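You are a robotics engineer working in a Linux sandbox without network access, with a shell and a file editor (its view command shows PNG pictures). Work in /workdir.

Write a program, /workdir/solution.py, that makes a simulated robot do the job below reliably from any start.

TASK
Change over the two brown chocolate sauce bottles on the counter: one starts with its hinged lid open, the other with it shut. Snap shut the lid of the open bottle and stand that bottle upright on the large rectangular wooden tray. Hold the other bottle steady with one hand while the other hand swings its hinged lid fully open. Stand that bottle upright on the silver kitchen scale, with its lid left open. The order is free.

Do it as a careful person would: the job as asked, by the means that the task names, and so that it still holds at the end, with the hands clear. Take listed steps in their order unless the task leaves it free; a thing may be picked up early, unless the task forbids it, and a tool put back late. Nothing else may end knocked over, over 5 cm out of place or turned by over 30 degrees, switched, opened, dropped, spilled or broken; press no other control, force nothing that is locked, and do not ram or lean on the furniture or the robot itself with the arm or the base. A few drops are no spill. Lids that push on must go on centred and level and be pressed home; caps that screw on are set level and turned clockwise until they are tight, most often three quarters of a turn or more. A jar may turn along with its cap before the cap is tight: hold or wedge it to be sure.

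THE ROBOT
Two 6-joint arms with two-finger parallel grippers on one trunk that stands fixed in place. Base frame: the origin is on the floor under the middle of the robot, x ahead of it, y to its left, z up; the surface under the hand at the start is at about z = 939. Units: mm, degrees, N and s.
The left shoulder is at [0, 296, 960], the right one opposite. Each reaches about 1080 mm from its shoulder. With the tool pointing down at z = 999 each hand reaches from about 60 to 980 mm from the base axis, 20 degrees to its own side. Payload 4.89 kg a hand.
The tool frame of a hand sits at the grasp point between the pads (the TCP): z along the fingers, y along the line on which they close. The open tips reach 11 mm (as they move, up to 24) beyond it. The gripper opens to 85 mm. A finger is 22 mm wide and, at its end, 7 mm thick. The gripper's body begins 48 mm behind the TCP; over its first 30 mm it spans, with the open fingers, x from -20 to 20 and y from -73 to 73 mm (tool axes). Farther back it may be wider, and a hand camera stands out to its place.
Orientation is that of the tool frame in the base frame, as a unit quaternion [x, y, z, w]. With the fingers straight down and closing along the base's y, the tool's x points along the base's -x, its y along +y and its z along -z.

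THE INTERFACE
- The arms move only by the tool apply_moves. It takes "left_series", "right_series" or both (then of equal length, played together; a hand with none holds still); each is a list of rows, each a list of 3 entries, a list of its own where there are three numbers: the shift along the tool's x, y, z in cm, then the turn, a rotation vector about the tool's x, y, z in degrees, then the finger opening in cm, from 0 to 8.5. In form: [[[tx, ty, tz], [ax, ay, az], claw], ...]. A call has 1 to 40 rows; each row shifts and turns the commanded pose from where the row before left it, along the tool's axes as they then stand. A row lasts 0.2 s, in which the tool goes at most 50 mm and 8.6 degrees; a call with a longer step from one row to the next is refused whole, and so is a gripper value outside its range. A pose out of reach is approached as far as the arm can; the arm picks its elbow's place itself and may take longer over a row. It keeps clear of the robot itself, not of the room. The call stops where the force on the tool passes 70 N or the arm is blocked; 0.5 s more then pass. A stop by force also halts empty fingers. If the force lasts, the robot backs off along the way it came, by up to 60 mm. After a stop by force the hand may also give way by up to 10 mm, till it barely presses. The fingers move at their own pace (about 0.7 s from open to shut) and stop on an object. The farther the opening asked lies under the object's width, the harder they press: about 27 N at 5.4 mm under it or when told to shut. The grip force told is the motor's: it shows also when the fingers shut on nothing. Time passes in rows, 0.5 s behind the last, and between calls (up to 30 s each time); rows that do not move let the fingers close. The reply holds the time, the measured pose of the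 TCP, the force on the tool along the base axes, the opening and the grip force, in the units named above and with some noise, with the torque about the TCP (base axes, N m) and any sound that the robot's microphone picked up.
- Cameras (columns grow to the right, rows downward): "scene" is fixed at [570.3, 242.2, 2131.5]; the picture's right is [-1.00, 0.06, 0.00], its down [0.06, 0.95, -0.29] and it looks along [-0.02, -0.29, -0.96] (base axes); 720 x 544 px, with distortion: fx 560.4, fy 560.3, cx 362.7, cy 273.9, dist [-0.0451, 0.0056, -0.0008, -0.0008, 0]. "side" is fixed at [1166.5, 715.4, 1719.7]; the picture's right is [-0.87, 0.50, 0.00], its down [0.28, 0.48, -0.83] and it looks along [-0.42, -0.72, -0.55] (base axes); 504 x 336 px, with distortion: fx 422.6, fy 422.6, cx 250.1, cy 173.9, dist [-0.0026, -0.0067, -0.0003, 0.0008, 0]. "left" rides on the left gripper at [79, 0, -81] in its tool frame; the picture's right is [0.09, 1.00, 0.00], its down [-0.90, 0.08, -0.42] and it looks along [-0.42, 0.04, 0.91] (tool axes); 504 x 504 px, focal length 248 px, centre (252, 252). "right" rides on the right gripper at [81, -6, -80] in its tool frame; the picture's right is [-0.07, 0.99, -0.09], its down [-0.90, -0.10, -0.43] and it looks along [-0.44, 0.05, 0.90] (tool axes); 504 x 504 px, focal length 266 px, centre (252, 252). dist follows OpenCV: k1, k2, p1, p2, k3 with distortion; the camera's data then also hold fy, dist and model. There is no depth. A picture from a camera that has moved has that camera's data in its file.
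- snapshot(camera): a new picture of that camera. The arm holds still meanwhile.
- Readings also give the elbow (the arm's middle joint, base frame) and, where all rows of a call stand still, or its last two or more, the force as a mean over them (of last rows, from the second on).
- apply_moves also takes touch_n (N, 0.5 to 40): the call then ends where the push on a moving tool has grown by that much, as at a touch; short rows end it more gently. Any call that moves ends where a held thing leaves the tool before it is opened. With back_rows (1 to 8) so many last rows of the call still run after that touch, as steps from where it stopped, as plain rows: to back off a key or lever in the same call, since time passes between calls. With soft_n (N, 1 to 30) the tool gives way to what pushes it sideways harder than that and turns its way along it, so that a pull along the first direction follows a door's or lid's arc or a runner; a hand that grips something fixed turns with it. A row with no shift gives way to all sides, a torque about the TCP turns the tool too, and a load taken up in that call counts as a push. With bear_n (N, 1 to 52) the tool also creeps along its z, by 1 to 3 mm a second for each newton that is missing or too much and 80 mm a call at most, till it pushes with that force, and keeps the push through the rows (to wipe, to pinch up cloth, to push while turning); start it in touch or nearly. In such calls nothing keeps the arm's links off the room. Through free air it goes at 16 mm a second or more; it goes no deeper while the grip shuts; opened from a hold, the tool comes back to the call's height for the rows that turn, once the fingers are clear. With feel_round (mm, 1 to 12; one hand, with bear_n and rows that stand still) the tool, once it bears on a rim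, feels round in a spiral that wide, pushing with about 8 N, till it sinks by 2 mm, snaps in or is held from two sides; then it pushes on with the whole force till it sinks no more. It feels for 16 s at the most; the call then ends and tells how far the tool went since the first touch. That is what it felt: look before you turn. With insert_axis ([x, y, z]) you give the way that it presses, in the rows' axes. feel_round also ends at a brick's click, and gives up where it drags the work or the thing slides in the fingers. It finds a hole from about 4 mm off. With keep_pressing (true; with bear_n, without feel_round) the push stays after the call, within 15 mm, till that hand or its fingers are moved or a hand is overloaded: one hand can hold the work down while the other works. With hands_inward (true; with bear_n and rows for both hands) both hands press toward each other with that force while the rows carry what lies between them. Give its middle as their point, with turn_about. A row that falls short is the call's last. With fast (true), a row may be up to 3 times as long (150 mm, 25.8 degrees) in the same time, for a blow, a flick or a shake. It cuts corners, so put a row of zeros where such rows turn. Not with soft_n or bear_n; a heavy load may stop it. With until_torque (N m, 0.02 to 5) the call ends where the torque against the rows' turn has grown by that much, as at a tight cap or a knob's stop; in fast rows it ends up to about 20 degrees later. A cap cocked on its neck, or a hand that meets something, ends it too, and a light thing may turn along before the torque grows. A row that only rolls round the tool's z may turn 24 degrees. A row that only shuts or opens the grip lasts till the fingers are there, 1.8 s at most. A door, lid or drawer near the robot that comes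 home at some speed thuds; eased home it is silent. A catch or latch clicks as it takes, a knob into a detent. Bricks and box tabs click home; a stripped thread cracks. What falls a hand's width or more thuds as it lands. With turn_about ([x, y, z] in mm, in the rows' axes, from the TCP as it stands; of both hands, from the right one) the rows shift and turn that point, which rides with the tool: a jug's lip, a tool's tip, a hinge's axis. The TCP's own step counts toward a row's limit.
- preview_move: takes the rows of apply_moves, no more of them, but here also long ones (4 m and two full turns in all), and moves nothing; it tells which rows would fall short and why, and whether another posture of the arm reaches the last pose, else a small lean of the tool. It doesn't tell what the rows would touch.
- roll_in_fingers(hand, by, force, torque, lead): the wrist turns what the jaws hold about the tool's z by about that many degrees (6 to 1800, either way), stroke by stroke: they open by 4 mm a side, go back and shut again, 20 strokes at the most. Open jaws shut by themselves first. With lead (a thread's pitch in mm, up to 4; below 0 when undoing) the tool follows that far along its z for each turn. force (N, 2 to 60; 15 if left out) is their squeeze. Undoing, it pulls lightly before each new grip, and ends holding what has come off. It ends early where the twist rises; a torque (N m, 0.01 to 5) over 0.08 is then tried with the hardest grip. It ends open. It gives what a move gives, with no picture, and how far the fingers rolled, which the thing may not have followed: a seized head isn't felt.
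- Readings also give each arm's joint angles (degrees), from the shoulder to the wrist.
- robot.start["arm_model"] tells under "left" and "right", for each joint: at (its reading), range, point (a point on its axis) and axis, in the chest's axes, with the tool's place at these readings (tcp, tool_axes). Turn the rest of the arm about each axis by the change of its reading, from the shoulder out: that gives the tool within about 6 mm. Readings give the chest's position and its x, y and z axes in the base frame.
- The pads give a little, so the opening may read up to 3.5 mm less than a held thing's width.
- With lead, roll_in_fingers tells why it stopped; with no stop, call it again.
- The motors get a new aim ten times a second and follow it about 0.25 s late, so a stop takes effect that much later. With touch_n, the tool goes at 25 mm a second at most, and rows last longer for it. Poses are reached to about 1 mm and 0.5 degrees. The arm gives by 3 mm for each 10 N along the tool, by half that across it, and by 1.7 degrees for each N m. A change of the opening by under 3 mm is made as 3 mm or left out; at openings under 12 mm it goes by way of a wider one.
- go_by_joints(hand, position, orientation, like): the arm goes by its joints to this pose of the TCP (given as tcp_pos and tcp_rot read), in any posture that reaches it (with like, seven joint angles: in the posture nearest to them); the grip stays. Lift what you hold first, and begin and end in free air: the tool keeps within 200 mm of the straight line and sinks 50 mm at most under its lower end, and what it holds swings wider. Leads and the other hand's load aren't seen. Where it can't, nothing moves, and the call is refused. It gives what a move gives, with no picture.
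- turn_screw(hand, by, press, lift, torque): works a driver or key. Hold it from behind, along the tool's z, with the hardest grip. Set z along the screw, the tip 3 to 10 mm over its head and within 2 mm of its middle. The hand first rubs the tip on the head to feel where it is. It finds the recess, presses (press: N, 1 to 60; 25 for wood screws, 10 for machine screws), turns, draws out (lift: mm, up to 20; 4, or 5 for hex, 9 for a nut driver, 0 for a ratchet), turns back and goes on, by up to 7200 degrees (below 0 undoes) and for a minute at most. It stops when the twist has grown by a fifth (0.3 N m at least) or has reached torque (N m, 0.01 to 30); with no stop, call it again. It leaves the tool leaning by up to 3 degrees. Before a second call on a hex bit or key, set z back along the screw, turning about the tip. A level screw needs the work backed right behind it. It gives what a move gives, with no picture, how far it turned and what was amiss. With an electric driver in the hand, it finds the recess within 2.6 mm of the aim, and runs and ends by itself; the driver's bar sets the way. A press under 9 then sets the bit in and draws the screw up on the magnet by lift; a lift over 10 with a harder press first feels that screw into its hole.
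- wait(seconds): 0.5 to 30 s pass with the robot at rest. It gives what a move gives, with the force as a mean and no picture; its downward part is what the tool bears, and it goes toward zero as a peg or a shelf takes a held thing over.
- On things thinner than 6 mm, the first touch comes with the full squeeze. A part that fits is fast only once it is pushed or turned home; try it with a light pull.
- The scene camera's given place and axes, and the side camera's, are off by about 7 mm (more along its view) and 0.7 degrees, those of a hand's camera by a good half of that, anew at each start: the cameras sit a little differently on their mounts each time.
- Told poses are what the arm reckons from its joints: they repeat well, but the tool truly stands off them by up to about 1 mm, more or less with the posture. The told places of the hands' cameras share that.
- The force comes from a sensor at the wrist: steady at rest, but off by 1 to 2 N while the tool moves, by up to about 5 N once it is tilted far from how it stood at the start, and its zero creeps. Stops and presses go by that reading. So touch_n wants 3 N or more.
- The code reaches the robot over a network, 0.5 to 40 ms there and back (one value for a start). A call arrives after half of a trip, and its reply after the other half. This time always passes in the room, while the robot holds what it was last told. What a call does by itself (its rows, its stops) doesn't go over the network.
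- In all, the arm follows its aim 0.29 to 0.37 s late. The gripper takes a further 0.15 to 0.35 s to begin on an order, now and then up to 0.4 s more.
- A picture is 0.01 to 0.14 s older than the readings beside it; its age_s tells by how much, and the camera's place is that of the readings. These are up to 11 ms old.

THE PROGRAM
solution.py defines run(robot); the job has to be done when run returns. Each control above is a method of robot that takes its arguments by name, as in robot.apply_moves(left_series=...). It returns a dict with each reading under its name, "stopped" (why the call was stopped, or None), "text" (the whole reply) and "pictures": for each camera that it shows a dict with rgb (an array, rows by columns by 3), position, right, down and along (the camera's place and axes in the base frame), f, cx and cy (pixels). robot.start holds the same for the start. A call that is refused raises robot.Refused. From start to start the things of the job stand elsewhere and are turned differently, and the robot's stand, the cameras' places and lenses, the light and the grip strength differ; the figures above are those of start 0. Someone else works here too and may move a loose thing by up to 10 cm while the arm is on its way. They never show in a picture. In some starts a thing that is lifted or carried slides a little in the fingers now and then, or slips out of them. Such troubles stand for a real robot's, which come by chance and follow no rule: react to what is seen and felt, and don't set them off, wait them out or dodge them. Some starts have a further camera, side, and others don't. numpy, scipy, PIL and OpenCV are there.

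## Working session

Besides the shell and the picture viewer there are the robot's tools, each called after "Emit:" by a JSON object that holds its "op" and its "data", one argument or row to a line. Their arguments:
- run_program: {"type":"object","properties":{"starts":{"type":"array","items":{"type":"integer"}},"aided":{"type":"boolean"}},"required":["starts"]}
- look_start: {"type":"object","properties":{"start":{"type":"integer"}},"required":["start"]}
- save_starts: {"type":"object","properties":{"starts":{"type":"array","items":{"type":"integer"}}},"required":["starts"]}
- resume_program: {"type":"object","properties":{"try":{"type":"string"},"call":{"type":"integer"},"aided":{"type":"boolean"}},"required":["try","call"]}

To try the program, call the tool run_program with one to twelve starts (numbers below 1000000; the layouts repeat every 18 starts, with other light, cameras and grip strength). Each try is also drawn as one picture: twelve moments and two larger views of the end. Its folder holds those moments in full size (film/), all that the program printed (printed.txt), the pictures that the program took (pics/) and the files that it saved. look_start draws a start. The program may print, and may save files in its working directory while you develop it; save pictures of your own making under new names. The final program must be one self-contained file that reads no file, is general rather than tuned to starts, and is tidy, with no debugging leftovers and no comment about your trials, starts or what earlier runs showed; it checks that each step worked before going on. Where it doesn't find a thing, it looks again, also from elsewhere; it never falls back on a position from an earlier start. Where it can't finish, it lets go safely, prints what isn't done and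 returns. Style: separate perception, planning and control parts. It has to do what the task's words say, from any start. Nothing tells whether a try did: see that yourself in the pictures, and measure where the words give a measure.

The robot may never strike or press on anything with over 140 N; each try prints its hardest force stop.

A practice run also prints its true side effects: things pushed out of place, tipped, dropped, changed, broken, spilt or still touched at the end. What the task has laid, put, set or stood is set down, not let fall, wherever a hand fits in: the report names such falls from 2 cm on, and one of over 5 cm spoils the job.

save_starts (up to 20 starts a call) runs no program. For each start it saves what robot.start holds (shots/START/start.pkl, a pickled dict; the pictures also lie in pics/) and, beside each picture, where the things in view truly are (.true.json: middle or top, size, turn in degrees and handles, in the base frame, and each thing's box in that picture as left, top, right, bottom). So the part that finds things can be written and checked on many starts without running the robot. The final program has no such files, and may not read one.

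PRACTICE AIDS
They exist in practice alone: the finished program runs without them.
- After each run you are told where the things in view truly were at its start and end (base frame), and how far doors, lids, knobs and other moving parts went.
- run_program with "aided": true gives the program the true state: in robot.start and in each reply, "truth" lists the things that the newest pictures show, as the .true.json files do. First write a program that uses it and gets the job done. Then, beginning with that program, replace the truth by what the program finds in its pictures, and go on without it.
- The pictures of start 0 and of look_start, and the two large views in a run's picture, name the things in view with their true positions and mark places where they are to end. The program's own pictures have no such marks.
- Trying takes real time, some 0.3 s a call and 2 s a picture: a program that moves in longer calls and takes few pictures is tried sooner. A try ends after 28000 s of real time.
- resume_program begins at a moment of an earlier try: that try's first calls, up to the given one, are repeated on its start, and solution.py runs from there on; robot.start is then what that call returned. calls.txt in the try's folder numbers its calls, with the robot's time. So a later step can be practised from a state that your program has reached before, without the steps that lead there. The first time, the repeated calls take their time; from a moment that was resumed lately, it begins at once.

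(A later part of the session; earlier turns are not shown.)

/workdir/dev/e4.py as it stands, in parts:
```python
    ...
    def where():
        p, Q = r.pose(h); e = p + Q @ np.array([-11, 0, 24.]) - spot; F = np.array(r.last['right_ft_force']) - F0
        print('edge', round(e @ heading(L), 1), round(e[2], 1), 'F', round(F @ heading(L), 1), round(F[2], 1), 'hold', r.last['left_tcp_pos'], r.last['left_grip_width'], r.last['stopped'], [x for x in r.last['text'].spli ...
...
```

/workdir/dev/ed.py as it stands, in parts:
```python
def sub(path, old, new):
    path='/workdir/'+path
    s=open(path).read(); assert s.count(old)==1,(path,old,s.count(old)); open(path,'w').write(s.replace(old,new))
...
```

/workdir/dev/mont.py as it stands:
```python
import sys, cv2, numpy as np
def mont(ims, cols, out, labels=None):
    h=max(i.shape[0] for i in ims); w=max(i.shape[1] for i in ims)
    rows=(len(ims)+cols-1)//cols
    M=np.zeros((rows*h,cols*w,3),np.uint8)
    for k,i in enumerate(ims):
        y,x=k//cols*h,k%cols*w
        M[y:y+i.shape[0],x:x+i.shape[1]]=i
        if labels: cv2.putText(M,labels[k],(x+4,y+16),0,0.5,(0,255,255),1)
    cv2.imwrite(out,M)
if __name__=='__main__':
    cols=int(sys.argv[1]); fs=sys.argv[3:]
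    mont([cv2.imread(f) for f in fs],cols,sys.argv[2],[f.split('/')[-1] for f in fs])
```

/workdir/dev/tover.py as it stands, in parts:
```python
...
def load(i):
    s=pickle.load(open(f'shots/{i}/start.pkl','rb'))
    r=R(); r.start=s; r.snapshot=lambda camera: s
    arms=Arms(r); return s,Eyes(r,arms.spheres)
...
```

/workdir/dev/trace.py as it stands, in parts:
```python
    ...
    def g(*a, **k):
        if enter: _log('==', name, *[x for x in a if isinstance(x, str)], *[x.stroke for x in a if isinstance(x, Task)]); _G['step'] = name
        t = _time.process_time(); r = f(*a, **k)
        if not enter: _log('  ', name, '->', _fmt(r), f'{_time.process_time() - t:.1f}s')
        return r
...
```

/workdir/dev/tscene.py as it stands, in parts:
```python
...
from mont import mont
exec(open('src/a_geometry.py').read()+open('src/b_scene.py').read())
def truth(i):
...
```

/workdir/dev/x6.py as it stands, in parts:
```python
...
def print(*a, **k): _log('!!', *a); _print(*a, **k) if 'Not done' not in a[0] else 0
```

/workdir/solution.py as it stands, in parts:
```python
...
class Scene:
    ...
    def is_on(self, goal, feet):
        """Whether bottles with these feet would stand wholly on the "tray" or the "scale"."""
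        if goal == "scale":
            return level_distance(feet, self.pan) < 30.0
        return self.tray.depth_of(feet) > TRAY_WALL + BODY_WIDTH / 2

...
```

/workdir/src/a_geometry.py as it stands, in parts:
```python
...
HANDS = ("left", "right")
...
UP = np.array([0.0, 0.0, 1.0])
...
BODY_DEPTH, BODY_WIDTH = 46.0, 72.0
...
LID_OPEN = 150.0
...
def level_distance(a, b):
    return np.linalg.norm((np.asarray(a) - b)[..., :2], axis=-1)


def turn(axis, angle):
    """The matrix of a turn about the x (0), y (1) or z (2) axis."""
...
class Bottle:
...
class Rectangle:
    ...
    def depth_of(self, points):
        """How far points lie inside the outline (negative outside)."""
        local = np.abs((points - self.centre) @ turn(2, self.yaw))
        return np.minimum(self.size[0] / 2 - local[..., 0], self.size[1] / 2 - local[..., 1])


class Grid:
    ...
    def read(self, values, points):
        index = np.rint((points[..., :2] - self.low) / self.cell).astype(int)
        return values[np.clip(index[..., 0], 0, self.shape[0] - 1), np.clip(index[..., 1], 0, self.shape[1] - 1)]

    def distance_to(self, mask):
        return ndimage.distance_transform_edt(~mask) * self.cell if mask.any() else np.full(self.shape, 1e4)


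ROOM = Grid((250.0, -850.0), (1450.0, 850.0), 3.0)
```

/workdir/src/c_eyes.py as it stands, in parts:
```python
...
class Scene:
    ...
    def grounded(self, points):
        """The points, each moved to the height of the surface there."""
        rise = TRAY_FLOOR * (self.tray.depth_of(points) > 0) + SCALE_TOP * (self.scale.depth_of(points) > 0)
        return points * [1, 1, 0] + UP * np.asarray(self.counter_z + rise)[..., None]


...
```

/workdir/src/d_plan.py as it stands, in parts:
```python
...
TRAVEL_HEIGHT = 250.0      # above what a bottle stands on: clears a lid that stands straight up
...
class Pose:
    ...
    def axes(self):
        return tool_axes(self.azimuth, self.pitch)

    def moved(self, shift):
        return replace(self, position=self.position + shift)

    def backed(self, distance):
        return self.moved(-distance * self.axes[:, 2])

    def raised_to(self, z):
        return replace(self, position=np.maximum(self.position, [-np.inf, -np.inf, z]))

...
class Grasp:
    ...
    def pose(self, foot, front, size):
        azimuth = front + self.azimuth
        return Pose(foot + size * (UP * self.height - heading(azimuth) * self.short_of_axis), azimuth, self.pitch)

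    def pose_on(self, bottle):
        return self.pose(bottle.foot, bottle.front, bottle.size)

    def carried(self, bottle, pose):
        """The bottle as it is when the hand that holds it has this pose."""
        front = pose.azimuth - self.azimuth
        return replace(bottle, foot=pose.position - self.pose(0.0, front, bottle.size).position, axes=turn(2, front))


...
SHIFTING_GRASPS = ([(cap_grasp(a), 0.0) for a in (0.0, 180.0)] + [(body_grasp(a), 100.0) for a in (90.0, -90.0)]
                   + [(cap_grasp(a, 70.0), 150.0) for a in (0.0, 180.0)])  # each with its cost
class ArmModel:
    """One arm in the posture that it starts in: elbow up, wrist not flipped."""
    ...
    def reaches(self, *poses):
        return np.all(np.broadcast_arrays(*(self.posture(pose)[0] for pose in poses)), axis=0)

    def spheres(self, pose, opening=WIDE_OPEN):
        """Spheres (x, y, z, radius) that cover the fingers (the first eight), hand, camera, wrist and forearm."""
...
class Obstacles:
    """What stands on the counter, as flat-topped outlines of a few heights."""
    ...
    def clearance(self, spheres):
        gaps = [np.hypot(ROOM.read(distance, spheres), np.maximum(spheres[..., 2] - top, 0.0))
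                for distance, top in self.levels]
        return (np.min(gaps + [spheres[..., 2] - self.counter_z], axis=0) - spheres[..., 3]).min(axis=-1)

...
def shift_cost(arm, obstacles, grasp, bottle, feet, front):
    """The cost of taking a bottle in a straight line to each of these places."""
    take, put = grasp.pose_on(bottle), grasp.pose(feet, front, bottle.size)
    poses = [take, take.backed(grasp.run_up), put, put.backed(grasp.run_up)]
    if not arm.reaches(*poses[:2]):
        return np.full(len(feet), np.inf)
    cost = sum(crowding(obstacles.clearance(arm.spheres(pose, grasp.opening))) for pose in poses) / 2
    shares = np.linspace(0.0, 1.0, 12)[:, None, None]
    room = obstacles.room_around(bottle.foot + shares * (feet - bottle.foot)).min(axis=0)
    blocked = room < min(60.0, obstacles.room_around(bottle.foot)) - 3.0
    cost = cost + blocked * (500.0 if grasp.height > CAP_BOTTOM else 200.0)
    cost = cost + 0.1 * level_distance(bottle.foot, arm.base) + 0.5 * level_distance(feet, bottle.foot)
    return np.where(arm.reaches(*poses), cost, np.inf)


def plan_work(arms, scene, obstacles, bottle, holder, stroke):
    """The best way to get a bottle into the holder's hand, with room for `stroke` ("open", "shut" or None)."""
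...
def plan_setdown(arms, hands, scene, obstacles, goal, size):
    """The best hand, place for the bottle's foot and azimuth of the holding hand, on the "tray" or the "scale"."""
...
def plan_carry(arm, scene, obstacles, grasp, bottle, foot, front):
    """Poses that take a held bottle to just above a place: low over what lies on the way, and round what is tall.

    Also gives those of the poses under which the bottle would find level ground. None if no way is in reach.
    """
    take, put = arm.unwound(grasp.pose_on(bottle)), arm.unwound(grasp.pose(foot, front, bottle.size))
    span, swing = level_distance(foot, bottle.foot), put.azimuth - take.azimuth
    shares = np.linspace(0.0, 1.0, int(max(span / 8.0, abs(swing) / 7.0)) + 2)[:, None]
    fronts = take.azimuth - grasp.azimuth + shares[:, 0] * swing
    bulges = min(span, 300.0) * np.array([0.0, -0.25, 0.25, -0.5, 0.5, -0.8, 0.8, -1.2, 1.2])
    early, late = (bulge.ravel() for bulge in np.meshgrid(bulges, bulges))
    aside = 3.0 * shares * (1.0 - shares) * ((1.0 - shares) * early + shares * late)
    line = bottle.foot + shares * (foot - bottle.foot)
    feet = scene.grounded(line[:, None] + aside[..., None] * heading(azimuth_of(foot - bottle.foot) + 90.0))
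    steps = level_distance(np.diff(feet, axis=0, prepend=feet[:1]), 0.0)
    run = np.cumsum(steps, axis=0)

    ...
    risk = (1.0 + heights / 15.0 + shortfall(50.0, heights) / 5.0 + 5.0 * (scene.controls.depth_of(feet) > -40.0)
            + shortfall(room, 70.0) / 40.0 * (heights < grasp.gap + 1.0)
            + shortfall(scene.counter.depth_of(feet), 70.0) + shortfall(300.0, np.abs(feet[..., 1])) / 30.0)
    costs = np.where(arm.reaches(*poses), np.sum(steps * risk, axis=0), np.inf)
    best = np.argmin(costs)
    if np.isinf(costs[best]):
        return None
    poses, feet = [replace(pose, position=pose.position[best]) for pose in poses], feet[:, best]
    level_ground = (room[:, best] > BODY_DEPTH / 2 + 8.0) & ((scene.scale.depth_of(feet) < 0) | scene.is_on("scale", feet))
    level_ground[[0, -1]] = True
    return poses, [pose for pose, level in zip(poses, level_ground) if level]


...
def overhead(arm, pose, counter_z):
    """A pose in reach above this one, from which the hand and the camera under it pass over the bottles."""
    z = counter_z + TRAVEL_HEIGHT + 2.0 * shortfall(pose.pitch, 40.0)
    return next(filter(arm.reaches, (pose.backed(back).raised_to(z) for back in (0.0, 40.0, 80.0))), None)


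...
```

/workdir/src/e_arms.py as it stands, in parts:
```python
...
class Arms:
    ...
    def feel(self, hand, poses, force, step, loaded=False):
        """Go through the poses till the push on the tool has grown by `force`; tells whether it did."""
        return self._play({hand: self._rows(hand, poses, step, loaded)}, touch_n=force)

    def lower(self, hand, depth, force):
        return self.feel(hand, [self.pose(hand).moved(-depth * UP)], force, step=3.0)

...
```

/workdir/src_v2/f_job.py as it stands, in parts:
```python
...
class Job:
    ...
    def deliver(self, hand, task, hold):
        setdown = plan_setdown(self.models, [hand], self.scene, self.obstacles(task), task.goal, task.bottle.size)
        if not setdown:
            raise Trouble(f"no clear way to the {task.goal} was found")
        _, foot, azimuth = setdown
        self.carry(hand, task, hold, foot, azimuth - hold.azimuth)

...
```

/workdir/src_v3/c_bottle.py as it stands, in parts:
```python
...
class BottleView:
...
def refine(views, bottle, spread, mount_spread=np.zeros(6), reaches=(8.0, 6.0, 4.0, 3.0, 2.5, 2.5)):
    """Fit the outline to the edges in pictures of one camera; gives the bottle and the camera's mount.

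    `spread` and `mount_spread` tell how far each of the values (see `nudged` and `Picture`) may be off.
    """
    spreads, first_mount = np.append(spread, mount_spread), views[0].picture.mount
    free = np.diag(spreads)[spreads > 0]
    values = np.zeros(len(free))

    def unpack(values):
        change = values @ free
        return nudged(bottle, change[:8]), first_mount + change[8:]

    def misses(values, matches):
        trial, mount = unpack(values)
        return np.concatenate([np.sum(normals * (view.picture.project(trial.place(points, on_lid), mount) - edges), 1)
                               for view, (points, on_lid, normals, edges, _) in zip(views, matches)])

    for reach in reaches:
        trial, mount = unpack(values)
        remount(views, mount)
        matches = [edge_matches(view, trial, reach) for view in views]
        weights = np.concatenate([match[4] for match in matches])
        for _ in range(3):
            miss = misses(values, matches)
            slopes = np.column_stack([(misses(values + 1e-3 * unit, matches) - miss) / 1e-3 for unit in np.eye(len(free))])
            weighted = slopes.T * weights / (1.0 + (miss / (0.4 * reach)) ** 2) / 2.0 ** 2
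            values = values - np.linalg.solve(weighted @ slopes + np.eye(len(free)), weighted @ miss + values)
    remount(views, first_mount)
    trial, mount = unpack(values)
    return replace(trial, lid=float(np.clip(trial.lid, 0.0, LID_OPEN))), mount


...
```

```bash
cd /workdir && cat src/f_job.py
```

```text
# ======================================================================================================
# Control: the job
# ======================================================================================================

@dataclass(eq=False)
class Task:
    """What is to be done with one bottle, and how far that has got."""
    bottle: Bottle
    stroke: str
    goal: str
    located: bool = True
    lid_worked: bool = False
    tries: int = 0

    @property
    def lid_done(self):
        return self.lid_worked and (self.bottle.lid < 8.0 if self.stroke == "shut" else self.bottle.lid > LID_OPEN - 8.0)


Hold = namedtuple("Hold", "hand task grasp unladen")  # `unladen`: the force reading before the fingers shut


class Job:
    ROUNDS, TRIES = 30, 10
    STATIONS = ((-50.0, 55.0), (0.0, 85.0), (50.0, 55.0))  # azimuth from the arm's own direction, and pitch

    def __init__(self, robot):
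        self.arms = Arms(robot)
        self.eyes = Eyes(robot, self.arms.spheres)
        self.scene, self.models = self.eyes.scene, self.arms.models
        self.tasks = []

    def do(self):
        """Look, do what is left to do with one bottle, and look again, till both are seen to be done."""
        self.survey()
        for _ in range(self.ROUNDS):
            try:
                self.look_over()
                pending = [task for task in self.tasks if not self.is_done(task) and task.tries < self.TRIES]
                if not pending:
                    return
                self.advance(min(pending, key=lambda task: task.tries // 2))
            except Trouble as trouble:
                print(f"Looking again, because {trouble}.")

    def is_done(self, task):
        return task.located and task.lid_done and self.scene.is_on(task.goal, task.bottle.foot)

    def advance(self, task):
        task.tries += 1
        if not task.located:
            raise Trouble(f"the bottle for the {task.goal} wasn't seen standing")
        task.located, stroke = False, None if task.lid_done else task.stroke
        obstacles = self.obstacles(task)
        setdown = plan_setdown(self.models, HANDS, self.scene, obstacles, task.goal, task.bottle.size)
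        plan = setdown and plan_work(self.models, self.scene, obstacles, task.bottle, setdown[0], stroke)
        if not plan:
            raise Trouble(f"no clear way to the {task.goal} was found")
        if plan.mover:
            with self.holding(plan.mover, task, plan.grasp) as hold:
                self.carry(hold, plan.foot, plan.front)
            if plan.mover != plan.holder:
                self.rest()
        with self.holding(plan.holder, task, plan.hold) as hold:
            if stroke:
                self.work_lid(OTHER[plan.holder], task)
            self.deliver(hold)

    def others(self, task):
        return [other.bottle for other in self.tasks if other is not task]

    def obstacles(self, task):
        return Obstacles(self.scene, self.others(task))

    # ---- getting about

    def route(self, hand, target):
        """Up, across above everything on the counter, and down to the target."""
        ends = (overhead(self.models[hand], pose, self.scene.counter_z) for pose in (self.arms.pose(hand), target))
        return [*filter(None, ends), target]

    def travel(self, hand, target, opening=WIDE_OPEN):
        if not self.models[hand].reaches(target):
            raise Trouble(f"the {hand} hand can't reach its aim")
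        self.arms.move(hand, self.route(hand, target), opening=opening)

    def rest(self):
        self.arms.move_both({hand: self.route(hand, rest_pose(hand, self.scene.counter_z)) for hand in HANDS})

    # ---- looking

    def overviews(self):
        """Pictures of the whole counter from one camera after another, for as long as they are asked for."""
        self.rest()
        for camera in (*self.eyes.fixed_cameras, "scene", "right", "left", "scene"):
            if camera in HANDS:
                self.travel(camera, lookout_pose(camera, self.scene.counter_z))
            picture = self.eyes.picture(camera)
            if camera in HANDS:
                self.rest()
            yield picture

    def survey(self):
        """Find everything, look closely at each bottle with the hand on its side, and set up the two tasks."""
        for picture in self.overviews():
            spotted = self.eyes.spot_bottles(picture) if self.eyes.read_scene(picture) else []
            if len(spotted) < 2:
                continue
            spotted.sort(key=lambda bottle: -bottle.foot[1])
            bottles = [self.eyes.study(hand, self.views(hand, rough.foot, [other]), rough)
                       for hand, rough, other in zip(HANDS, spotted, spotted[::-1])]
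            if all(bottles) and level_distance(bottles[0].foot, bottles[1].foot) > BODY_DEPTH:
                break
        else:
            raise Trouble("the two bottles, the tray and the scale weren't all found")
        self.eyes.align(bottles)
        shut, wide = sorted(bottles, key=lambda bottle: bottle.lid)
        self.tasks = [Task(wide, "shut", "tray"), Task(shut, "open", "scale")]

    def views(self, hand, foot, others, turned=0.0):
        """Views of a bottle's place from close by, from those of the stations that the hand can reach."""
        model, views = self.models[hand], []
        for azimuth, pitch in self.STATIONS:
            pose = view_pose(model, foot, azimuth + turned, pitch)
            if pose:
                self.travel(hand, pose)
                views.append(self.eyes.view(self.eyes.picture(hand), others))
        self.rest()
        return views

    def look_over(self):
        """With the arms drawn back, see where everything stands; look closely at bottles that have been moved."""
        self.rest()
        picture = self.eyes.picture("scene")
        believed = [task.bottle for task in self.tasks]
        self.eyes.read_scene(picture, believed)
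        spotted = pair_up(believed, self.eyes.spot_bottles(picture, believed[0].size, on_goals=True))
        for task, seen in zip(self.tasks, spotted):
            elsewhere = [seen.foot] if seen and level_distance(seen.foot, task.bottle.foot) > 25.0 else []
            if elsewhere or not task.located:
                task.located = any(self.locate(task, foot) for foot in (task.bottle.foot, *elsewhere))
        self.eyes.read_clutter(picture, [task.bottle for task in self.tasks])

    def locate(self, task, foot):
        """Look for the task's bottle from close by round a place; tells whether it was found."""
        hand = min(HANDS, key=lambda hand: level_distance(foot, self.models[hand].base))
        views = self.views(hand, foot, self.others(task), turned=(0.0, 0.0, 20.0, -20.0)[task.tries % 4])
        bottle = self.eyes.find_near(views, replace(task.bottle, foot=foot))
        task.bottle = bottle or task.bottle
        return bottle is not None

    # ---- handling a bottle

    @contextmanager
    def holding(self, hand, task, grasp):
        """Grip a bottle after a last look at it; whatever happens then, stand it down, let go and draw back."""
        arms, pose = self.arms, grasp.pose_on(task.bottle)
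        self.travel(hand, pose.backed(grasp.run_up), grasp.opening)
        if not self.eyes.confirms(self.eyes.view(self.eyes.picture(hand), self.others(task)), task.bottle):
            raise Trouble("the bottle no longer stands as it did")
        try:
            if arms.feel(hand, [pose], force=4.0, step=10.0):
                raise Trouble("the open fingers met something")
            hold = Hold(hand, task, grasp, arms.force(hand))
            arms.grip(hand, 0.0)
            if abs(arms.width(hand) - grasp.width) > 6.0:
                raise Trouble("the fingers didn't close on the bottle as they should")
            yield hold
        finally:
            self.stand_down(hand, task, grasp)

    def stand_down(self, hand, task, grasp):
        arms = self.arms
        bottle = grasp.carried(task.bottle, arms.pose(hand))
        if arms.grips(hand):
            arms.lower(hand, bottle.foot[2] - self.scene.counter_z + 12.0, force=4.0)
        if arms.grips(hand) and grasp.strip:
            arms.grip(hand, grasp.width + 8.0)
            arms.lower(hand, grasp.strip, force=8.0)
        if arms.opening[hand] < grasp.opening:
            task.bottle = replace(bottle, foot=self.scene.grounded(bottle.foot))
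            arms.grip(hand, grasp.opening)
        arms.move(hand, [arms.pose(hand).backed(grasp.run_up)], step=15.0)

    def carry(self, hold, foot, front):
        """Carry the held bottle to just above a place. If it sinks or meets anything, make for level ground."""
        arms, (hand, task, grasp, unladen) = self.arms, hold
        way = plan_carry(self.models[hand], self.scene, self.obstacles(task), grasp, task.bottle, foot, front)
        if not way:
            raise Trouble("no way to carry the bottle was in reach")
        poses, refuges = way
        arms.move(hand, [grasp.pose_on(task.bottle).moved(UP * grasp.gap)], step=6.0)
        if (unladen - arms.force(hand))[2] < 1.5:
            raise Trouble("the bottle's weight wasn't felt")
        if arms.feel(hand, poses, force=3.0, step=15.0):
            here = arms.pose(hand).moved(8.0 * UP)
            refuge = min(refuges, key=lambda pose: level_distance(pose.position, here.position))
            if arms.grips(hand) and level_distance(refuge.position, here.position) > 8.0:
                arms.move(hand, [here], step=4.0)
                arms.feel(hand, [refuge.raised_to(here.position[2])], force=5.0, step=10.0)
            raise Trouble("the bottle slipped or touched something")
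        task.bottle = replace(task.bottle, foot=foot, axes=turn(2, front))

    def deliver(self, hold):
        """Carry the held bottle to its goal, and see that the goal is still under it."""
        task = hold.task
        for _ in range(3):
            self.eyes.read_scene(self.eyes.picture("scene"), [task.bottle, *self.others(task)])
            if self.scene.is_on(task.goal, task.bottle.foot):
                return
            setdown = plan_setdown(self.models, [hold.hand], self.scene, self.obstacles(task), task.goal, task.bottle.size)
            if not setdown:
                raise Trouble(f"no clear way to the {task.goal} was found")
            _, foot, azimuth = setdown
            self.carry(hold, foot, azimuth - hold.grasp.azimuth)

    # ---- working a lid

    def work_lid(self, hand, task):
        """Open or shut the lid of the bottle that the other hand holds."""
        try:
            task.lid_worked = (self.swing_open if task.stroke == "open" else self.snap_shut)(hand, task.bottle)
        finally:
            self.travel(hand, rest_pose(hand, self.scene.counter_z), opening=0.0)
        if not task.lid_worked:
            raise Trouble(f"the lid wasn't felt to {task.stroke}")
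        task.bottle = replace(task.bottle, lid=LID_OPEN if task.stroke == "open" else 0.0)

    def swing_open(self, hand, bottle):
        """Thumb the lid open: lean on the cap, slide up under the tab, and push the lid over to its stop."""
        arms, push = self.arms, bottle.front + 180.0

        def tip(ahead, height):
            return tip_pose(bottle.foot, push, PRY_PITCH, ahead, height, bottle.size)

        self.travel(hand, tip(-45.0, 161.0), opening=0.0)
        arms.move(hand, [tip(-26.0, 161.0)], step=10.0)
        arms.settle(hand)
        free, ahead = arms.force(hand), -CAP_RADIUS
        for _ in range(5):
            arms.move(hand, [tip(ahead, 161.0)], step=3.0, loaded=True)
            arms.settle(hand)
            lean = (free - arms.force(hand)) @ heading(push)
            if lean > 3.0:
                break
            ahead += min(2.5, (4.0 - lean) / 1.2)
        arms.move(hand, [tip(ahead, 167.0), tip(ahead + 1.5, 174.0), tip(ahead + 4.5, 184.0), tip(ahead + 6.0, 189.0)],
                  step=2.0, loaded=True)
        stuck = arms.feel(hand, [tip(-3.0, 193.0), tip(10.0, 196.0), tip(26.0, 196.0)], 10.0, step=4.0, loaded=True)
        at_stop = not stuck and arms.feel(hand, [tip(48.0, 192.0)], force=4.0, step=1.0, loaded=True)
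        arms.move(hand, [arms.pose(hand).moved(20.0 * UP - 12.0 * heading(push))], step=8.0)
        return at_stop

    def snap_shut(self, hand, bottle):
        """Lift the lid from behind, fold it over the cap and press its front down till it clicks or is fully home."""
        arms, push = self.arms, bottle.front

        def tip(ahead, height):
            return tip_pose(bottle.foot, push, SHUT_PITCH, ahead, height, bottle.size)

        self.travel(hand, tip(-78.0, 160.0), opening=0.0)
        arms.move(hand, [tip(-50.0, 160.0)], step=10.0)
        arms.move(hand, [tip(-44.0, 176.0), tip(-34.0, 192.0), tip(-24.0, 199.0), tip(24.0, 200.0)], step=4.0,
                  loaded=True)
        pressed = False
        for force in (22.0, 32.0, 40.0):
            if not arms.heard("click"):
                pressed = arms.feel(hand, [tip(24.0, 168.0)], force, step=1.5, loaded=True)
        pressed = pressed or arms.heard("click")
        arms.move(hand, [tip(24.0, 215.0)], step=8.0, loaded=True)
        return pressed


def run(robot):
    job = Job(robot)
    try:
        job.do()
    except Trouble as trouble:
        print(f"Stopped, because {trouble}.")
    with suppress(Trouble):
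        job.rest()
    for stroke, goal in (("shut", "tray"), ("open", "scale")):
        if not any(task.goal == goal and job.is_done(task) for task in job.tasks):
            print(f"Not done: {stroke} a bottle's lid and stand that bottle on the {goal}.")
```

```bash
cd /workdir && cat dev/scenes.py dev/lib.py dev/trace.py; ls; ls /tmp/scenes.pkl; nproc; awk 'length>120{print FILENAME": "FNR": "length}' src/*.py
```

```text
exec(open('/workdir/dev/lib.py').read())
out={}
for d in sorted(glob.glob('/workdir/runs/018*')+glob.glob('/workdir/runs/019*')+glob.glob('/workdir/runs/022*')+glob.glob('/workdir/runs/026*')):
    i=int(d.split('start')[1])%18
    r=Run(d); K=[k for k,s in enumerate(r.shots) if s['cam']=='scene' and s['step']=='look_over']
    if not K or i in out: continue
    e=r.eyes(K[0]); B=r.true(K[0]); p=e.picture('scene'); e.read_scene(p,B); e.read_clutter(p,B); S=e.scene
    out[i]=dict(z=S.counter_z,counter=vars(S.counter),tray=vars(S.tray),scale=vars(S.scale),clutter=S.clutter,start=r.start)
    print(i,[(round(float(S.counter.depth_of(b.foot))),round(float(S.tray.depth_of(b.foot))),round(float(S.scale.depth_of(b.foot))),round(b.foot[1])) for b in sorted(B,key=lambda b:-b.lid)],round(level_distance(B[0].foot,B[1].foot)),round(400+(S.tray.centre-S.counter.centre)@heading(S.counter.yaw)),round(float(S.counter.depth_of(S.scale.centre))))
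pickle.dump(out,open('/tmp/scenes.pkl','wb'))
import pickle,sys,time,glob,os,json
sys.path.insert(0,'/workdir/dev')
from mont import mont
exec(''.join(open(f).read() for f in sorted(glob.glob('/workdir/src/[a-f]*.py'))))
np.set_printoptions(precision=1,suppress=True,linewidth=200)
def pose_of(r,h):
    A=Rotation.from_quat(r[h+'_tcp_rot']).as_matrix()
    az=float(azimuth_of(A[:,1]))-90; p=np.degrees(np.arctan2(-A[2,2],A[:,2]@heading(az)))
    return Pose(np.array(r[h+'_tcp_pos']),az,p)
def draw(rgb,view,b,mount=None,size=400,layer=False,margin=25):
    p=view.picture; old=p.mount
    if mount is not None: p.mount=mount
    px,hulls=outlines(p,b); p.mount=old
    c=(px.min(0)+px.max(0))/2; r=(px.max(0)-px.min(0)).max()/2+margin; k=size/2/r
    M=np.float32([[k,0,size/2-k*c[0]],[0,k,size/2-k*c[1]]])
    src=(255*(rgb[...,::-1]/255.)**0.6).astype(np.uint8)
    if layer: src=np.uint8(255*np.dstack([view.likeness]*3))
    src[view.seen<0.5,0]=160
    im=cv2.warpAffine(src,M,(size,size),flags=cv2.INTER_CUBIC)
    for h in hulls: cv2.polylines(im,[np.int32(16*(px[h]*k+M[:,2]))],True,(0,255,0),1,cv2.LINE_AA,4)
    return im
class Run:
    def __init__(s,name):
        s.dir='/workdir/runs/%03d_start%s'%(int(name.split('_')[0]),name.split('_')[1]) if name[0].isdigit() else name; s.name=s.dir.split('/')[-1].replace('start','').lstrip('0')
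        d=pickle.load(open(s.dir+'/shots.pkl','rb')); s.start,s.shots=d['start'],d['shots']
        s.files=sorted([f for f in glob.glob(s.dir+'/pics/*.png') if '/000_' not in f[-16:]],key=lambda f:int(os.path.basename(f).split('_')[0]))[-len(s.shots):]
        s.models={h:ArmModel(h,s.start) for h in HANDS}
    def rgb(s,k): return cv2.imread(s.files[k])[...,::-1].copy()
    def eyes(s,k):
        sh=s.shots[k]
        class R: pass
        r=R(); r.start=dict(pictures={'scene':0,'side':0}); r.snapshot=lambda camera: dict(pictures={camera:dict(sh['pic'],rgb=s.rgb(k))})
        e=Eyes(r,lambda h: s.models[h].spheres(pose_of(sh['read'],h),sh['read'][h+'_grip_width']))
        e.mounts=dict(sh['mounts']); e.scene.counter_z=sh['z']
        e.scene.tray=sh['tray'] and Rectangle(**sh['tray']); e.scene.scale=sh['scale'] and Rectangle(**sh['scale'])
        e.scene.counter=sh.get('counter') and Rectangle(**sh['counter'])
        if not hasattr(s,'cc'):
            s.cc={}
            for j,x in enumerate(s.shots):
                if len(s.cc.setdefault(x['cam'],[]))<5: s.cc[x['cam']]+=(lambda q:(q.picture(x['cam']),q.counter_colours[x['cam']][-1:])[1])(s.eyes(j))
        e.counter_colours.update({c:list(v) for c,v in s.cc.items()})
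        return e
    def picture(s,k): return s.eyes(k).picture(s.shots[k]['cam'])
    def true(s,k):
        T=s.shots[k]['truth'] or []; out=[]
        for b in T:
            if b['name']=='chocolate sauce bottle':
                l=[t for t in T if 'flip lid' in t['name'] and np.linalg.norm(np.subtract(t['pivot'],b['centre']))<92]
                out.append(Bottle(np.array(b['centre'])-UP*83.2,turn(2,b['yaw']-90),l[0]['now'] if l else 0.))
        return out


# ---- development overlay
import pickle as _pk, time as _time, traceback as _tb
np.set_printoptions(precision=1, suppress=True, linewidth=200)
_L = []; _SH = []; _G = {'truth': None}
def _log(*a): _L.append(' '.join(str(x) for x in a))
def _true():
    out = []
    T = _G['truth'] or []
    for b in T:
        if b['name'] == 'chocolate sauce bottle':
            l = [t for t in T if 'flip lid' in t['name'] and np.linalg.norm(np.subtract(t['pivot'], b['centre'])) < 92]
            out.append((b, l[0] if l else None))
    return out
def _fmt(x):
    if isinstance(x, Bottle):
        s = f'B({x.foot} f{x.front:.0f} l{x.lid:.0f} s{x.size:.3f}' + ('' if x.upright else f' axis{x.axes[:,2]}')
        T = _true()
        if T:
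            b, l = min(T, key=lambda t: level_distance(t[0]['centre'], x.at(83)))
            s += f" ERR{x.at(83.2) - b['centre']} top{x.at(166.3)[2]-b['foot_top_z'][1]:.1f} yaw{wrap(x.front - b['yaw'] + 90):.0f} tilt{b['tilt']}" + (f" truelid{l['now']}" if l else '')
        return s + ')'
    if isinstance(x, WorkPlan): return f'Plan({x.foot} f{x.front:.0f} {x.holder} {x.hold.azimuth} mover {x.mover} {x.grasp and (x.grasp.azimuth, x.grasp.pitch)})'
    if isinstance(x, Rectangle): return f'R({x.centre[:2]} {x.yaw:.0f} {x.size[0]:.0f})' + str([(t['name'][-4:], t.get('centre', t.get('top'))[:2], t['yaw']) for t in _G['truth'] or [] if t['name'] == ('wooden tray' if x.size[0] > 300 else 'kitchen scale pan')])
    if isinstance(x, (list, tuple)): return '[' + ', '.join(map(_fmt, x)) + ']'
    if isinstance(x, (float, np.floating)): return f'{x:.2f}'
    return str(x)
def _wrap(owner, name, enter=False):
    f = owner[name] if isinstance(owner, dict) else getattr(owner, name, None)
    if f is None: return
    def g(*a, **k):
        if enter: _log('==', name, *[x for x in a if isinstance(x, str)], *[x.stroke for x in a if isinstance(x, Task)]); _G['step'] = name
        t = _time.process_time(); r = f(*a, **k)
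        if not enter: _log('  ', name, '->', _fmt(r), f'{_time.process_time() - t:.1f}s')
        return r
    if isinstance(owner, dict): owner[name] = g
    else: setattr(owner, name, g)
for _n in ('survey', 'advance', 'look_over', 'locate', 'holding', 'carry', 'swing_open', 'snap_shut', 'deliver', 'stand_up', 'stand_down'): _wrap(Job, _n, True)
for _n in ('spot_bottles', 'study', 'find_near', 'find_lying'): _wrap(Eyes, _n)
for _n in ('plan_work', 'plan_setdown', 'find_tray', 'find_scale', 'plan_righting'):
    if _n in globals(): _wrap(globals(), _n)
_pc = plan_carry
def plan_carry(arm, scene, obstacles, grasp, bottle, foot, front):
    t = _time.process_time(); r = _pc(arm, scene, obstacles, grasp, bottle, foot, front)
    if not r: return r
    F = np.array([grasp.carried(bottle, p).foot for p in r[0]])
    _log('   plan_carry len', round(level_distance(np.diff(F, axis=0), 0).sum()), 'span', round(level_distance(F[0], F[-1])), 'maxfall', round((F - scene.grounded(F))[:, 2].max()), f'{_time.process_time() - t:.1f}s')
    _G.setdefault('paths', []).append(dict(F=F, clutter=np.packbits(scene.clutter), shot=len(_SH) - 1))
    return r
_P = {}
def _changes(r):
    T = r.get('truth')
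    if not T: return
    _G['truth'] = T; out = []
    for t in T:
        c = t.get('centre') or t.get('top')
        if c is None or 'clear lid' in t['name'] or 'paper cup' in t['name'] or 'flip lid' in t['name'] or 'button' in t['name'] or 'goal' in t['name']: continue
        known = _P.setdefault(t['name'], [])
        if t['name'] != 'chocolate sauce bottle':
            d = min([np.linalg.norm(np.subtract(k, c)) for k in known] + [1e4])
            if d > 3.5:
                known.append(c)
                if d < 1e4: out.append(f"{'MOVED' if 'tray' in t['name'] or 'scale' in t['name'] else 'another'} {t['name']} {c} d{d:.0f}")
            continue
        same = [x for x in T if x['name'] == t['name']]
        if len(known) < 2 and all(np.linalg.norm(np.subtract(k, c)) > 40 for k in known): known.append(c); continue
        free = [i for i, k in enumerate(known) if not any(x is not t and np.linalg.norm(np.subtract(k, x['centre'])) < 4 for x in same)] or range(len(known))
        i = min(free, key=lambda i: np.linalg.norm(np.subtract(known[i], c)))
        d = np.subtract(c, known[i])
        if np.linalg.norm(d) > 3.5:
            known[i] = c; j = _G.get('job')
            held = [h for h in HANDS if j.arms.opening[h] == 0 and j.arms.width(h) > 5 and np.linalg.norm(np.subtract(r.get(h + '_tcp_pos', j.arms.pose(h).position), c)) < 170]
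            out.append(f"{'held' if held else 'MOVED'} bottle {c} by {d} tilt{t.get('tilt')}" + (f" dz{r.get(held[0] + '_tcp_pos', [0, 0, 0])[2] - c[2]:.0f}" if held else ''))
    if out: _log('      >>', ' ; '.join(out))
class _Spy:
    def __init__(s, r): s.r = r; s.start = r.start; s.Refused = r.Refused; s.n = 0; s.last = r.start
    def __getattr__(s, name):
        def call(**k):
            r = getattr(s.r, name)(**k); s.n += 1
            if name == 'snapshot':
                _G['truth'] = r.get('truth'); j = _G.get('job')
                _SH.append(dict(cam=k['camera'], pic=r['pictures'][k['camera']], truth=r.get('truth'), step=_G.get('step'), n=s.n, mounts=dict(j.eyes.mounts), z=j.scene.counter_z, counter=j.scene.counter and vars(j.scene.counter), tray=j.scene.tray and vars(j.scene.tray), scale=j.scene.scale and vars(j.scene.scale), read={a: b for a, b in s.last.items() if a not in ('pictures', 'truth')}))
                _log(f'   #{s.n} snap{len(_SH) - 1}', k['camera'], [(b['centre'], b['yaw'], b['tilt'], l and l['now']) for b, l in _true()] if _G['truth'] else '')
            else:
                s.last = r
                extra = [x for x in r['text'].split('\n') if not x.startswith(('left_', 'right_', 'chest', 'time', 'left joints', 'right joints'))]
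                for h in HANDS:
                    if h + '_series' in k or k.get('hand') == h:
                        _log(f"   #{s.n} t{r['time']} {h[0]} {r[h + '_tcp_pos']} F{r[h + '_ft_force']} w{r[h + '_grip_width']} g{r[h + '_gripper_force']}", ' | '.join(extra).replace("the force on the tool changed by as much as was asked; the commanded pose now lies on the row's line, as far along as the tool got", 'TOUCH'))
            _changes(r)
            return r
        return call
_run = run; _init = Job.__init__; _print = print
def _i(s, r): _G['job'] = s; _init(s, r)
Job.__init__ = _i
def print(*a): _log('!!', *a); _print(*a)
def run(robot):
    try: _run(_Spy(robot))
    except Exception: print(_tb.format_exc())
    finally:
        open('log.txt', 'w').write('\n'.join(_L).replace('.0,', ',').replace('.0]', ']') + '\n')
        _pk.dump(dict(start={k: v for k, v in robot.start.items() if k != 'pictures'}, shots=[dict(s, pic=dict(s['pic'], rgb=None)) for s in _SH]), open('shots.pkl', 'wb'))
dev
pics
runs
shots
solution.py
src
src_v1
src_v2
src_v3
start0
v
/tmp/scenes.pkl
2
src/c_bottle.py: 234: 123
src/d_plan.py: 338: 123
src/f_job.py: 17: 121
src/f_job.py: 211: 123
```

```bash
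cd /workdir && cat > dev/stress.py <<'EOF'
exec(open('/workdir/dev/lib.py').read())
from collections import Counter
SC=pickle.load(open('/tmp/scenes.pkl','rb'))
rng=np.random.default_rng(int(sys.argv[1])); N=int(sys.argv[2]); res=Counter(); t0=time.time()
def attempt(models,S,b,other,stroke,goal):
    ob=Obstacles(S,[other])
    sd=plan_setdown(models,HANDS,S,ob,goal,1.0)
    if not sd: return 'nosetdown',None
    plan=plan_work(models,S,ob,b,sd[0],stroke)
    if not plan: return 'nowork',None
    info=''
    if plan.mover:
        way=plan_carry(models[plan.mover],S,ob,plan.grasp,b,plan.foot,plan.front)
        if not way: return 'noshift',None
        F=np.array([plan.grasp.carried(b,p).foot for p in way[0]]); fall=(F-S.grounded(F))[:,2].max()
        info=('cap' if plan.grasp.strip else 'body')+str(int(plan.grasp.pitch))+('HIGH' if fall>20 else '')
        for p in (plan.grasp.pose_on(b),plan.grasp.pose(plan.foot,plan.front,1.0)):
            if overhead(models[plan.mover],p.backed(plan.grasp.run_up),S.counter_z) is None: return 'nooverhead',None
            if ob.clearance(models[plan.mover].spheres(p,plan.grasp.opening))<3: info+='TIGHT'
        b=replace(b,foot=plan.foot,axes=turn(2,plan.front))
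    if ob.clearance(models[plan.holder].spheres(plan.hold.pose_on(b)))<3: info+='TIGHTHOLD'
    b=replace(b,lid=150. if stroke=='open' else 0.)
    way=plan_carry(models[plan.holder],S,ob,plan.hold,b,sd[1],sd[2]-plan.hold.azimuth)
    if not way: return 'nocarry',None
    return 'ok '+info,replace(b,foot=sd[1],axes=turn(2,sd[2]-plan.hold.azimuth))
for n in range(N):
    i=list(SC)[n%len(SC)]; d=SC[i]
    S=Scene(d['z'],Rectangle(**d['counter']),Rectangle(**d['tray']),Rectangle(**d['scale']),d['clutter'])
    models={h:ArmModel(h,d['start']) for h in HANDS}
    dc=ROOM.distance_to(S.clutter)
    def sample(lo,hi):
        while True:
            f=np.array([rng.uniform(400,900),rng.uniform(lo,hi),d['z']])
            if 55<S.counter.depth_of(f)<300 and S.tray.depth_of(f)<-55 and S.scale.depth_of(f)<-60 and ROOM.read(dc,f)>60: return f
    while True:
        a,b=sample(-340,0),sample(-240,130)
        if level_distance(a,b)>90: break
    B=[Bottle(a,turn(2,rng.uniform(0,360)),rng.uniform(100,150)),Bottle(b,turn(2,rng.uniform(0,360)),0.)]
    desc=[(x.foot[:2].round(),round(x.front)) for x in B]
    todo=[0,1]; log=[]
    for k in (0,1,0):
        if k not in todo: continue
        r,nb=attempt(models,S,B[k],B[1-k],('shut','open')[k],('tray','scale')[k]); log.append(r); res[r]+=1
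        if nb: B[k]=nb; todo.remove(k)
    res['DONE' if not todo else 'FAIL']+=1
    if todo or any(x not in ('ok cap90','ok ','ok body42') for x in log): print(n,i,desc,log,flush=True)
    if time.time()-t0>540: break
print(res,len(SC))
EOF
(OMP_NUM_THREADS=1 python3 dev/stress.py 1 200 > /tmp/s1.txt 2>&1 &) ; OMP_NUM_THREADS=1 python3 dev/stress.py 2 200; sleep 8; cat /tmp/s1.txt
```

```text
13 1 [(array([ 739., -172.]), 85), (array([535.,  24.]), -92)] ['nooverhead', 'ok cap90', 'ok cap90']
27 12 [(array([ 738., -146.]), -63), (array([776.,  66.]), 159)] ['ok ', 'nooverhead']
31 1 [(array([705., -23.]), -175), (array([711., 102.]), -154)] ['nooverhead', 'ok ', 'nooverhead']
45 12 [(array([752.,  -5.]), -163), (array([608., -21.]), -3)] ['nooverhead', 'ok cap90', 'ok body42']
52 6 [(array([695., -19.]), 133), (array([ 675., -110.]), -172)] ['nooverhead', 'ok body42', 'ok cap90']
71 14 [(array([ 536., -170.]), -50), (array([ 614., -121.]), -27)] ['ok ', 'nooverhead']
85 1 [(array([553., -55.]), -98), (array([669.,  49.]), 173)] ['nooverhead', 'ok cap90', 'ok cap90']
103 1 [(array([ 699., -183.]), -47), (array([ 590., -209.]), -57)] ['nooverhead', 'ok body42', 'ok cap90']
122 2 [(array([ 733., -243.]), -158), (array([674., -27.]), 75)] ['ok cap90', 'nooverhead']
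132 9 [(array([ 712., -238.]), -143), (array([772.,  39.]), 90)] ['ok cap90', 'ok cap70']
135 12 [(array([ 752., -279.]), -25), (array([570., -81.]), -91)] ['ok ', 'nooverhead']
140 2 [(array([ 670., -162.]), 109), (array([671., -38.]), -53)] ['ok cap90', 'nooverhead']
141 3 [(array([689., -17.]), 152), (array([545.,  89.]), -27)] ['nooverhead', 'ok cap90', 'ok cap90']
171 12 [(array([ 695., -200.]), -94), (array([599., -72.]), -52)] ['ok cap90', 'nooverhead']
176 2 [(array([ 490., -194.]), 148), (array([467., 108.]), 22)] ['ok cap90', 'ok cap90HIGH']
189 12 [(array([ 590., -275.]), -132), (array([681., -56.]), 109)] ['ok cap90', 'nooverhead']
Counter({'ok cap90': 343, 'DONE': 192, 'ok ': 41, 'nooverhead': 15, 'FAIL': 8, 'ok body42': 6, 'ok cap70': 1, 'ok cap90HIGH': 1}) 18
6 9 [(array([737., -28.]), -83), (array([ 730., -149.]), -61)] ['nooverhead', 'ok cap90', 'nooverhead']
24 9 [(array([600., -18.]), 24), (array([724., -24.]), 76)] ['ok cap90', 'nooverhead']
27 12 [(array([ 552., -281.]), -136), (array([ 643., -101.]), 13)] ['ok cap90', 'nooverhead']
39 5 [(array([ 464., -162.]), 74), (array([671., -56.]), -46)] ['ok cap90', 'nooverhead']
49 1 [(array([ 765., -194.]), -19), (array([539.,   1.]), 103)] ['nooverhead', 'ok cap90', 'ok cap90']
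50 2 [(array([514., -78.]), 156), (array([473.,  79.]), 124)] ['ok cap90', 'ok cap90HIGH']
63 12 [(array([811., -59.]), -129), (array([597.,  39.]), -115)] ['nooverhead', 'ok ', 'ok body42']
68 2 [(array([ 519., -123.]), 77), (array([664., -31.]), -89)] ['ok cap90', 'nooverhead']
71 14 [(array([ 512., -301.]), 168), (array([673., -68.]), 84)] ['ok cap90', 'nooverhead']
80 11 [(array([ 513., -135.]), -75), (array([718., -25.]), -27)] ['ok ', 'nooverhead']
96 9 [(array([ 723., -162.]), 116), (array([579., -57.]), 178)] ['nooverhead', 'ok cap90', 'ok cap90']
99 12 [(array([ 760., -262.]), 42), (array([ 635., -112.]), 21)] ['ok cap90', 'nooverhead']
106 6 [(array([ 655., -128.]), 80), (array([473.,  57.]), 87)] ['nooverhead', 'ok cap90', 'ok cap90']
114 9 [(array([ 737., -285.]), 3), (array([761.,  14.]), 112)] ['ok cap90', 'nooverhead']
117 12 [(array([810., -39.]), 71), (array([ 634., -220.]), 164)] ['nooverhead', 'ok cap90', 'nooverhead']
127 17 [(array([ 593., -228.]), 99), (array([ 645., -100.]), -13)] ['ok cap90', 'nooverhead']
131 8 [(array([635., -29.]), 174), (array([635.,  64.]), 35)] ['nooverhead', 'ok cap90', 'ok cap90']
153 12 [(array([ 747., -241.]), -165), (array([795., -32.]), 10)] ['ok cap90', 'nooverhead']
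189 12 [(array([ 694., -196.]), -67), (array([657., -92.]), 54)] ['ok cap90', 'nooverhead']
Counter({'ok cap90': 338, 'DONE': 187, 'ok ': 47, 'nooverhead': 20, 'FAIL': 13, 'ok cap90HIGH': 1, 'ok body42': 1}) 18
```

```bash
cd /workdir && sed -i "s/is None: return 'nooverhead',None/is None and not plan.grasp.strip: return 'nooverhead',None/" dev/stress.py && sed -i "s/('HIGH' if fall>20 else '')/('HIGH%d'%fall if fall>20 else '')/" dev/stress.py && (OMP_NUM_THREADS=1 python3 dev/stress.py 1 400 > /tmp/s1.txt 2>&1 &) ; OMP_NUM_THREADS=1 python3 dev/stress.py 2 400; sleep 15; cat /tmp/s1.txt
```

```text
27 12 [(array([ 738., -146.]), -63), (array([776.,  66.]), 159)] ['ok ', 'nooverhead']
45 12 [(array([752.,  -5.]), -163), (array([608., -21.]), -3)] ['nooverhead', 'ok cap90', 'ok body42']
132 9 [(array([ 712., -238.]), -143), (array([772.,  39.]), 90)] ['ok cap90', 'ok cap70']
176 2 [(array([ 490., -194.]), 148), (array([467., 108.]), 22)] ['ok cap90', 'ok cap90HIGH29']
Counter({'ok cap90': 369, 'DONE': 207, 'ok ': 40, 'ok body42': 4, 'nooverhead': 2, 'FAIL': 1, 'ok cap70': 1, 'ok cap90HIGH29': 1}) 18
50 2 [(array([514., -78.]), 156), (array([473.,  79.]), 124)] ['ok cap90', 'ok cap90HIGH29']
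63 12 [(array([811., -59.]), -129), (array([597.,  39.]), -115)] ['ok cap70', 'ok ']
114 9 [(array([ 737., -285.]), 3), (array([761.,  14.]), 112)] ['ok cap90', 'ok cap70']
117 12 [(array([810., -39.]), 71), (array([ 634., -220.]), 164)] ['nooverhead', 'ok cap90', 'ok cap70']
131 8 [(array([635., -29.]), 174), (array([635.,  64.]), 35)] ['nooverhead', 'ok cap90', 'ok cap90']
153 12 [(array([ 747., -241.]), -165), (array([795., -32.]), 10)] ['ok cap90', 'ok cap70']
Counter({'ok cap90': 362, 'DONE': 209, 'ok ': 51, 'ok cap70': 4, 'nooverhead': 2, 'ok cap90HIGH29': 1}) 18
```

```bash
cd /workdir && cat dev/ed.py; cp -r src src_v4; python3 - <<'EOF'
p='/workdir/src/d_plan.py'; s=open(p).read()
old='''    return np.where(arm.reaches(*poses), cost, np.inf)


def plan_work'''
new='''    above = (pose.raised_to(bottle.foot[2] + TRAVEL_HEIGHT) for pose in poses[1::2])
    return np.where(arm.reaches(*poses, *above), cost, np.inf)


def plan_work'''
assert s.count(old)==1
open(p,'w').write(s.replace(old,new))
EOF
sed -i "s/ is None and not plan.grasp.strip: return/ is None: return/" dev/stress.py; (OMP_NUM_THREADS=1 python3 dev/stress.py 1 200 > /tmp/s1.txt 2>&1 &) ; OMP_NUM_THREADS=1 python3 dev/stress.py 2 200; sleep 15; cat /tmp/s1.txt
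```

```text
def sub(path, old, new):
    path='/workdir/'+path
    s=open(path).read(); assert s.count(old)==1,(path,old,s.count(old)); open(path,'w').write(s.replace(old,new))
def between(path, a, b, new):
    path='/workdir/'+path
    s=open(path).read(); i=s.index(a); j=s.index(b,i) if b else len(s); open(path,'w').write(s[:i]+new+s[j:])
27 12 [(array([ 738., -146.]), -63), (array([776.,  66.]), 159)] ['ok ', 'ok cap70']
45 12 [(array([752.,  -5.]), -163), (array([608., -21.]), -3)] ['ok cap70', 'ok cap90']
132 9 [(array([ 712., -238.]), -143), (array([772.,  39.]), 90)] ['ok cap90', 'ok cap70']
176 2 [(array([ 490., -194.]), 148), (array([467., 108.]), 22)] ['ok cap90', 'ok cap90HIGH29']
Counter({'ok cap90': 353, 'DONE': 200, 'ok ': 40, 'ok body42': 3, 'ok cap70': 3, 'ok cap90HIGH29': 1}) 18
24 9 [(array([600., -18.]), 24), (array([724., -24.]), 76)] ['ok cap90', 'ok cap70']
50 2 [(array([514., -78.]), 156), (array([473.,  79.]), 124)] ['ok cap90', 'ok cap90HIGH29']
63 12 [(array([811., -59.]), -129), (array([597.,  39.]), -115)] ['ok cap70', 'ok ']
114 9 [(array([ 737., -285.]), 3), (array([761.,  14.]), 112)] ['ok cap90', 'ok cap70']
117 12 [(array([810., -39.]), 71), (array([ 634., -220.]), 164)] ['ok cap70', 'ok cap90']
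153 12 [(array([ 747., -241.]), -165), (array([795., -32.]), 10)] ['ok cap90', 'ok cap70']
Counter({'ok cap90': 344, 'DONE': 200, 'ok ': 47, 'ok cap70': 5, 'ok body42': 3, 'ok cap90HIGH29': 1}) 18
```

```bash
cd /workdir && python3 - <<'EOF'
import sys; sys.path.insert(0,'dev')
from ed import *
sub('src/a_geometry.py','''    @property
    def upright(self):
        return self.axes[2, 2] > np.cos(np.radians(15.0))

''','')
sub('dev/trace.py',"'' if x.upright else","'' if x.axes[2,2]>0.96 else")
sub('src/c_bottle.py','''            slopes = np.column_stack([(misses(values + 1e-3 * unit, matches) - miss) / 1e-3 for unit in np.eye(len(free))])
''','''            slopes = np.column_stack([(misses(values + 1e-3 * unit, matches) - miss) / 1e-3 for unit in units])
''')
sub('src/c_bottle.py','''    values = np.zeros(len(free))
''','''    values, units = np.zeros(len(free)), np.eye(len(free))
''')
sub('src/c_bottle.py','weighted @ slopes + np.eye(len(free))','weighted @ slopes + units')
sub('src/d_plan.py','''    level_ground = (room[:, best] > BODY_DEPTH / 2 + 8.0) & ((scene.scale.depth_of(feet) < 0) | scene.is_on("scale", feet))
''','''    beside_pan = (scene.scale.depth_of(feet) >= 0) & ~scene.is_on("scale", feet)
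    level_ground = (room[:, best] > BODY_DEPTH / 2 + 8.0) & ~beside_pan
''')
sub('src/f_job.py','''        return self.lid_worked and (self.bottle.lid < 8.0 if self.stroke == "shut" else self.bottle.lid > LID_OPEN - 8.0)
''','''        return self.lid_worked and abs(self.bottle.lid - self.wanted_lid) < 8.0
''')
sub('src/f_job.py','''    @property
    def lid_done(self):''','''    @property
    def wanted_lid(self):
        return LID_OPEN if self.stroke == "open" else 0.0

    @property
    def lid_done(self):''')
sub('src/f_job.py','''lid=LID_OPEN if task.stroke == "open" else 0.0)''','''lid=task.wanted_lid)''')
sub('src/f_job.py','''        task = hold.task
        for _ in range(3):''','''        hand, task, grasp, _ = hold
        for _ in range(3):''')
sub('src/f_job.py','plan_setdown(self.models, [hold.hand],','plan_setdown(self.models, [hand],')
sub('src/f_job.py','azimuth - hold.grasp.azimuth','azimuth - grasp.azimuth')
sub('src/e_arms.py','''        return self.feel(hand, [self.pose(hand).moved(-depth * UP)], force, step=3.0)''','''        self.feel(hand, [self.pose(hand).moved(-depth * UP)], force, step=3.0)''')
EOF
awk 'length>120{print FILENAME": "FNR": "length}' src/*.py
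cat > dev/force70.py <<'EOF'

_ALL = list(SHIFTING_GRASPS)
_pw = plan_work
def plan_work(arms, scene, obstacles, bottle, holder, stroke):
    SHIFTING_GRASPS[:] = [(g, -400.0 if g.pitch == 70.0 else c) for g, c in _ALL]
    return _pw(arms, scene, obstacles, bottle, holder, stroke)
_r0 = run
def run(robot):
    robot.start['pictures'].pop('side', None)
    _r0(robot)
EOF
dev/build.sh dev/force70.py; python3 -m pyflakes solution.py 2>/dev/null | head
```

```text
1621 solution.py
```

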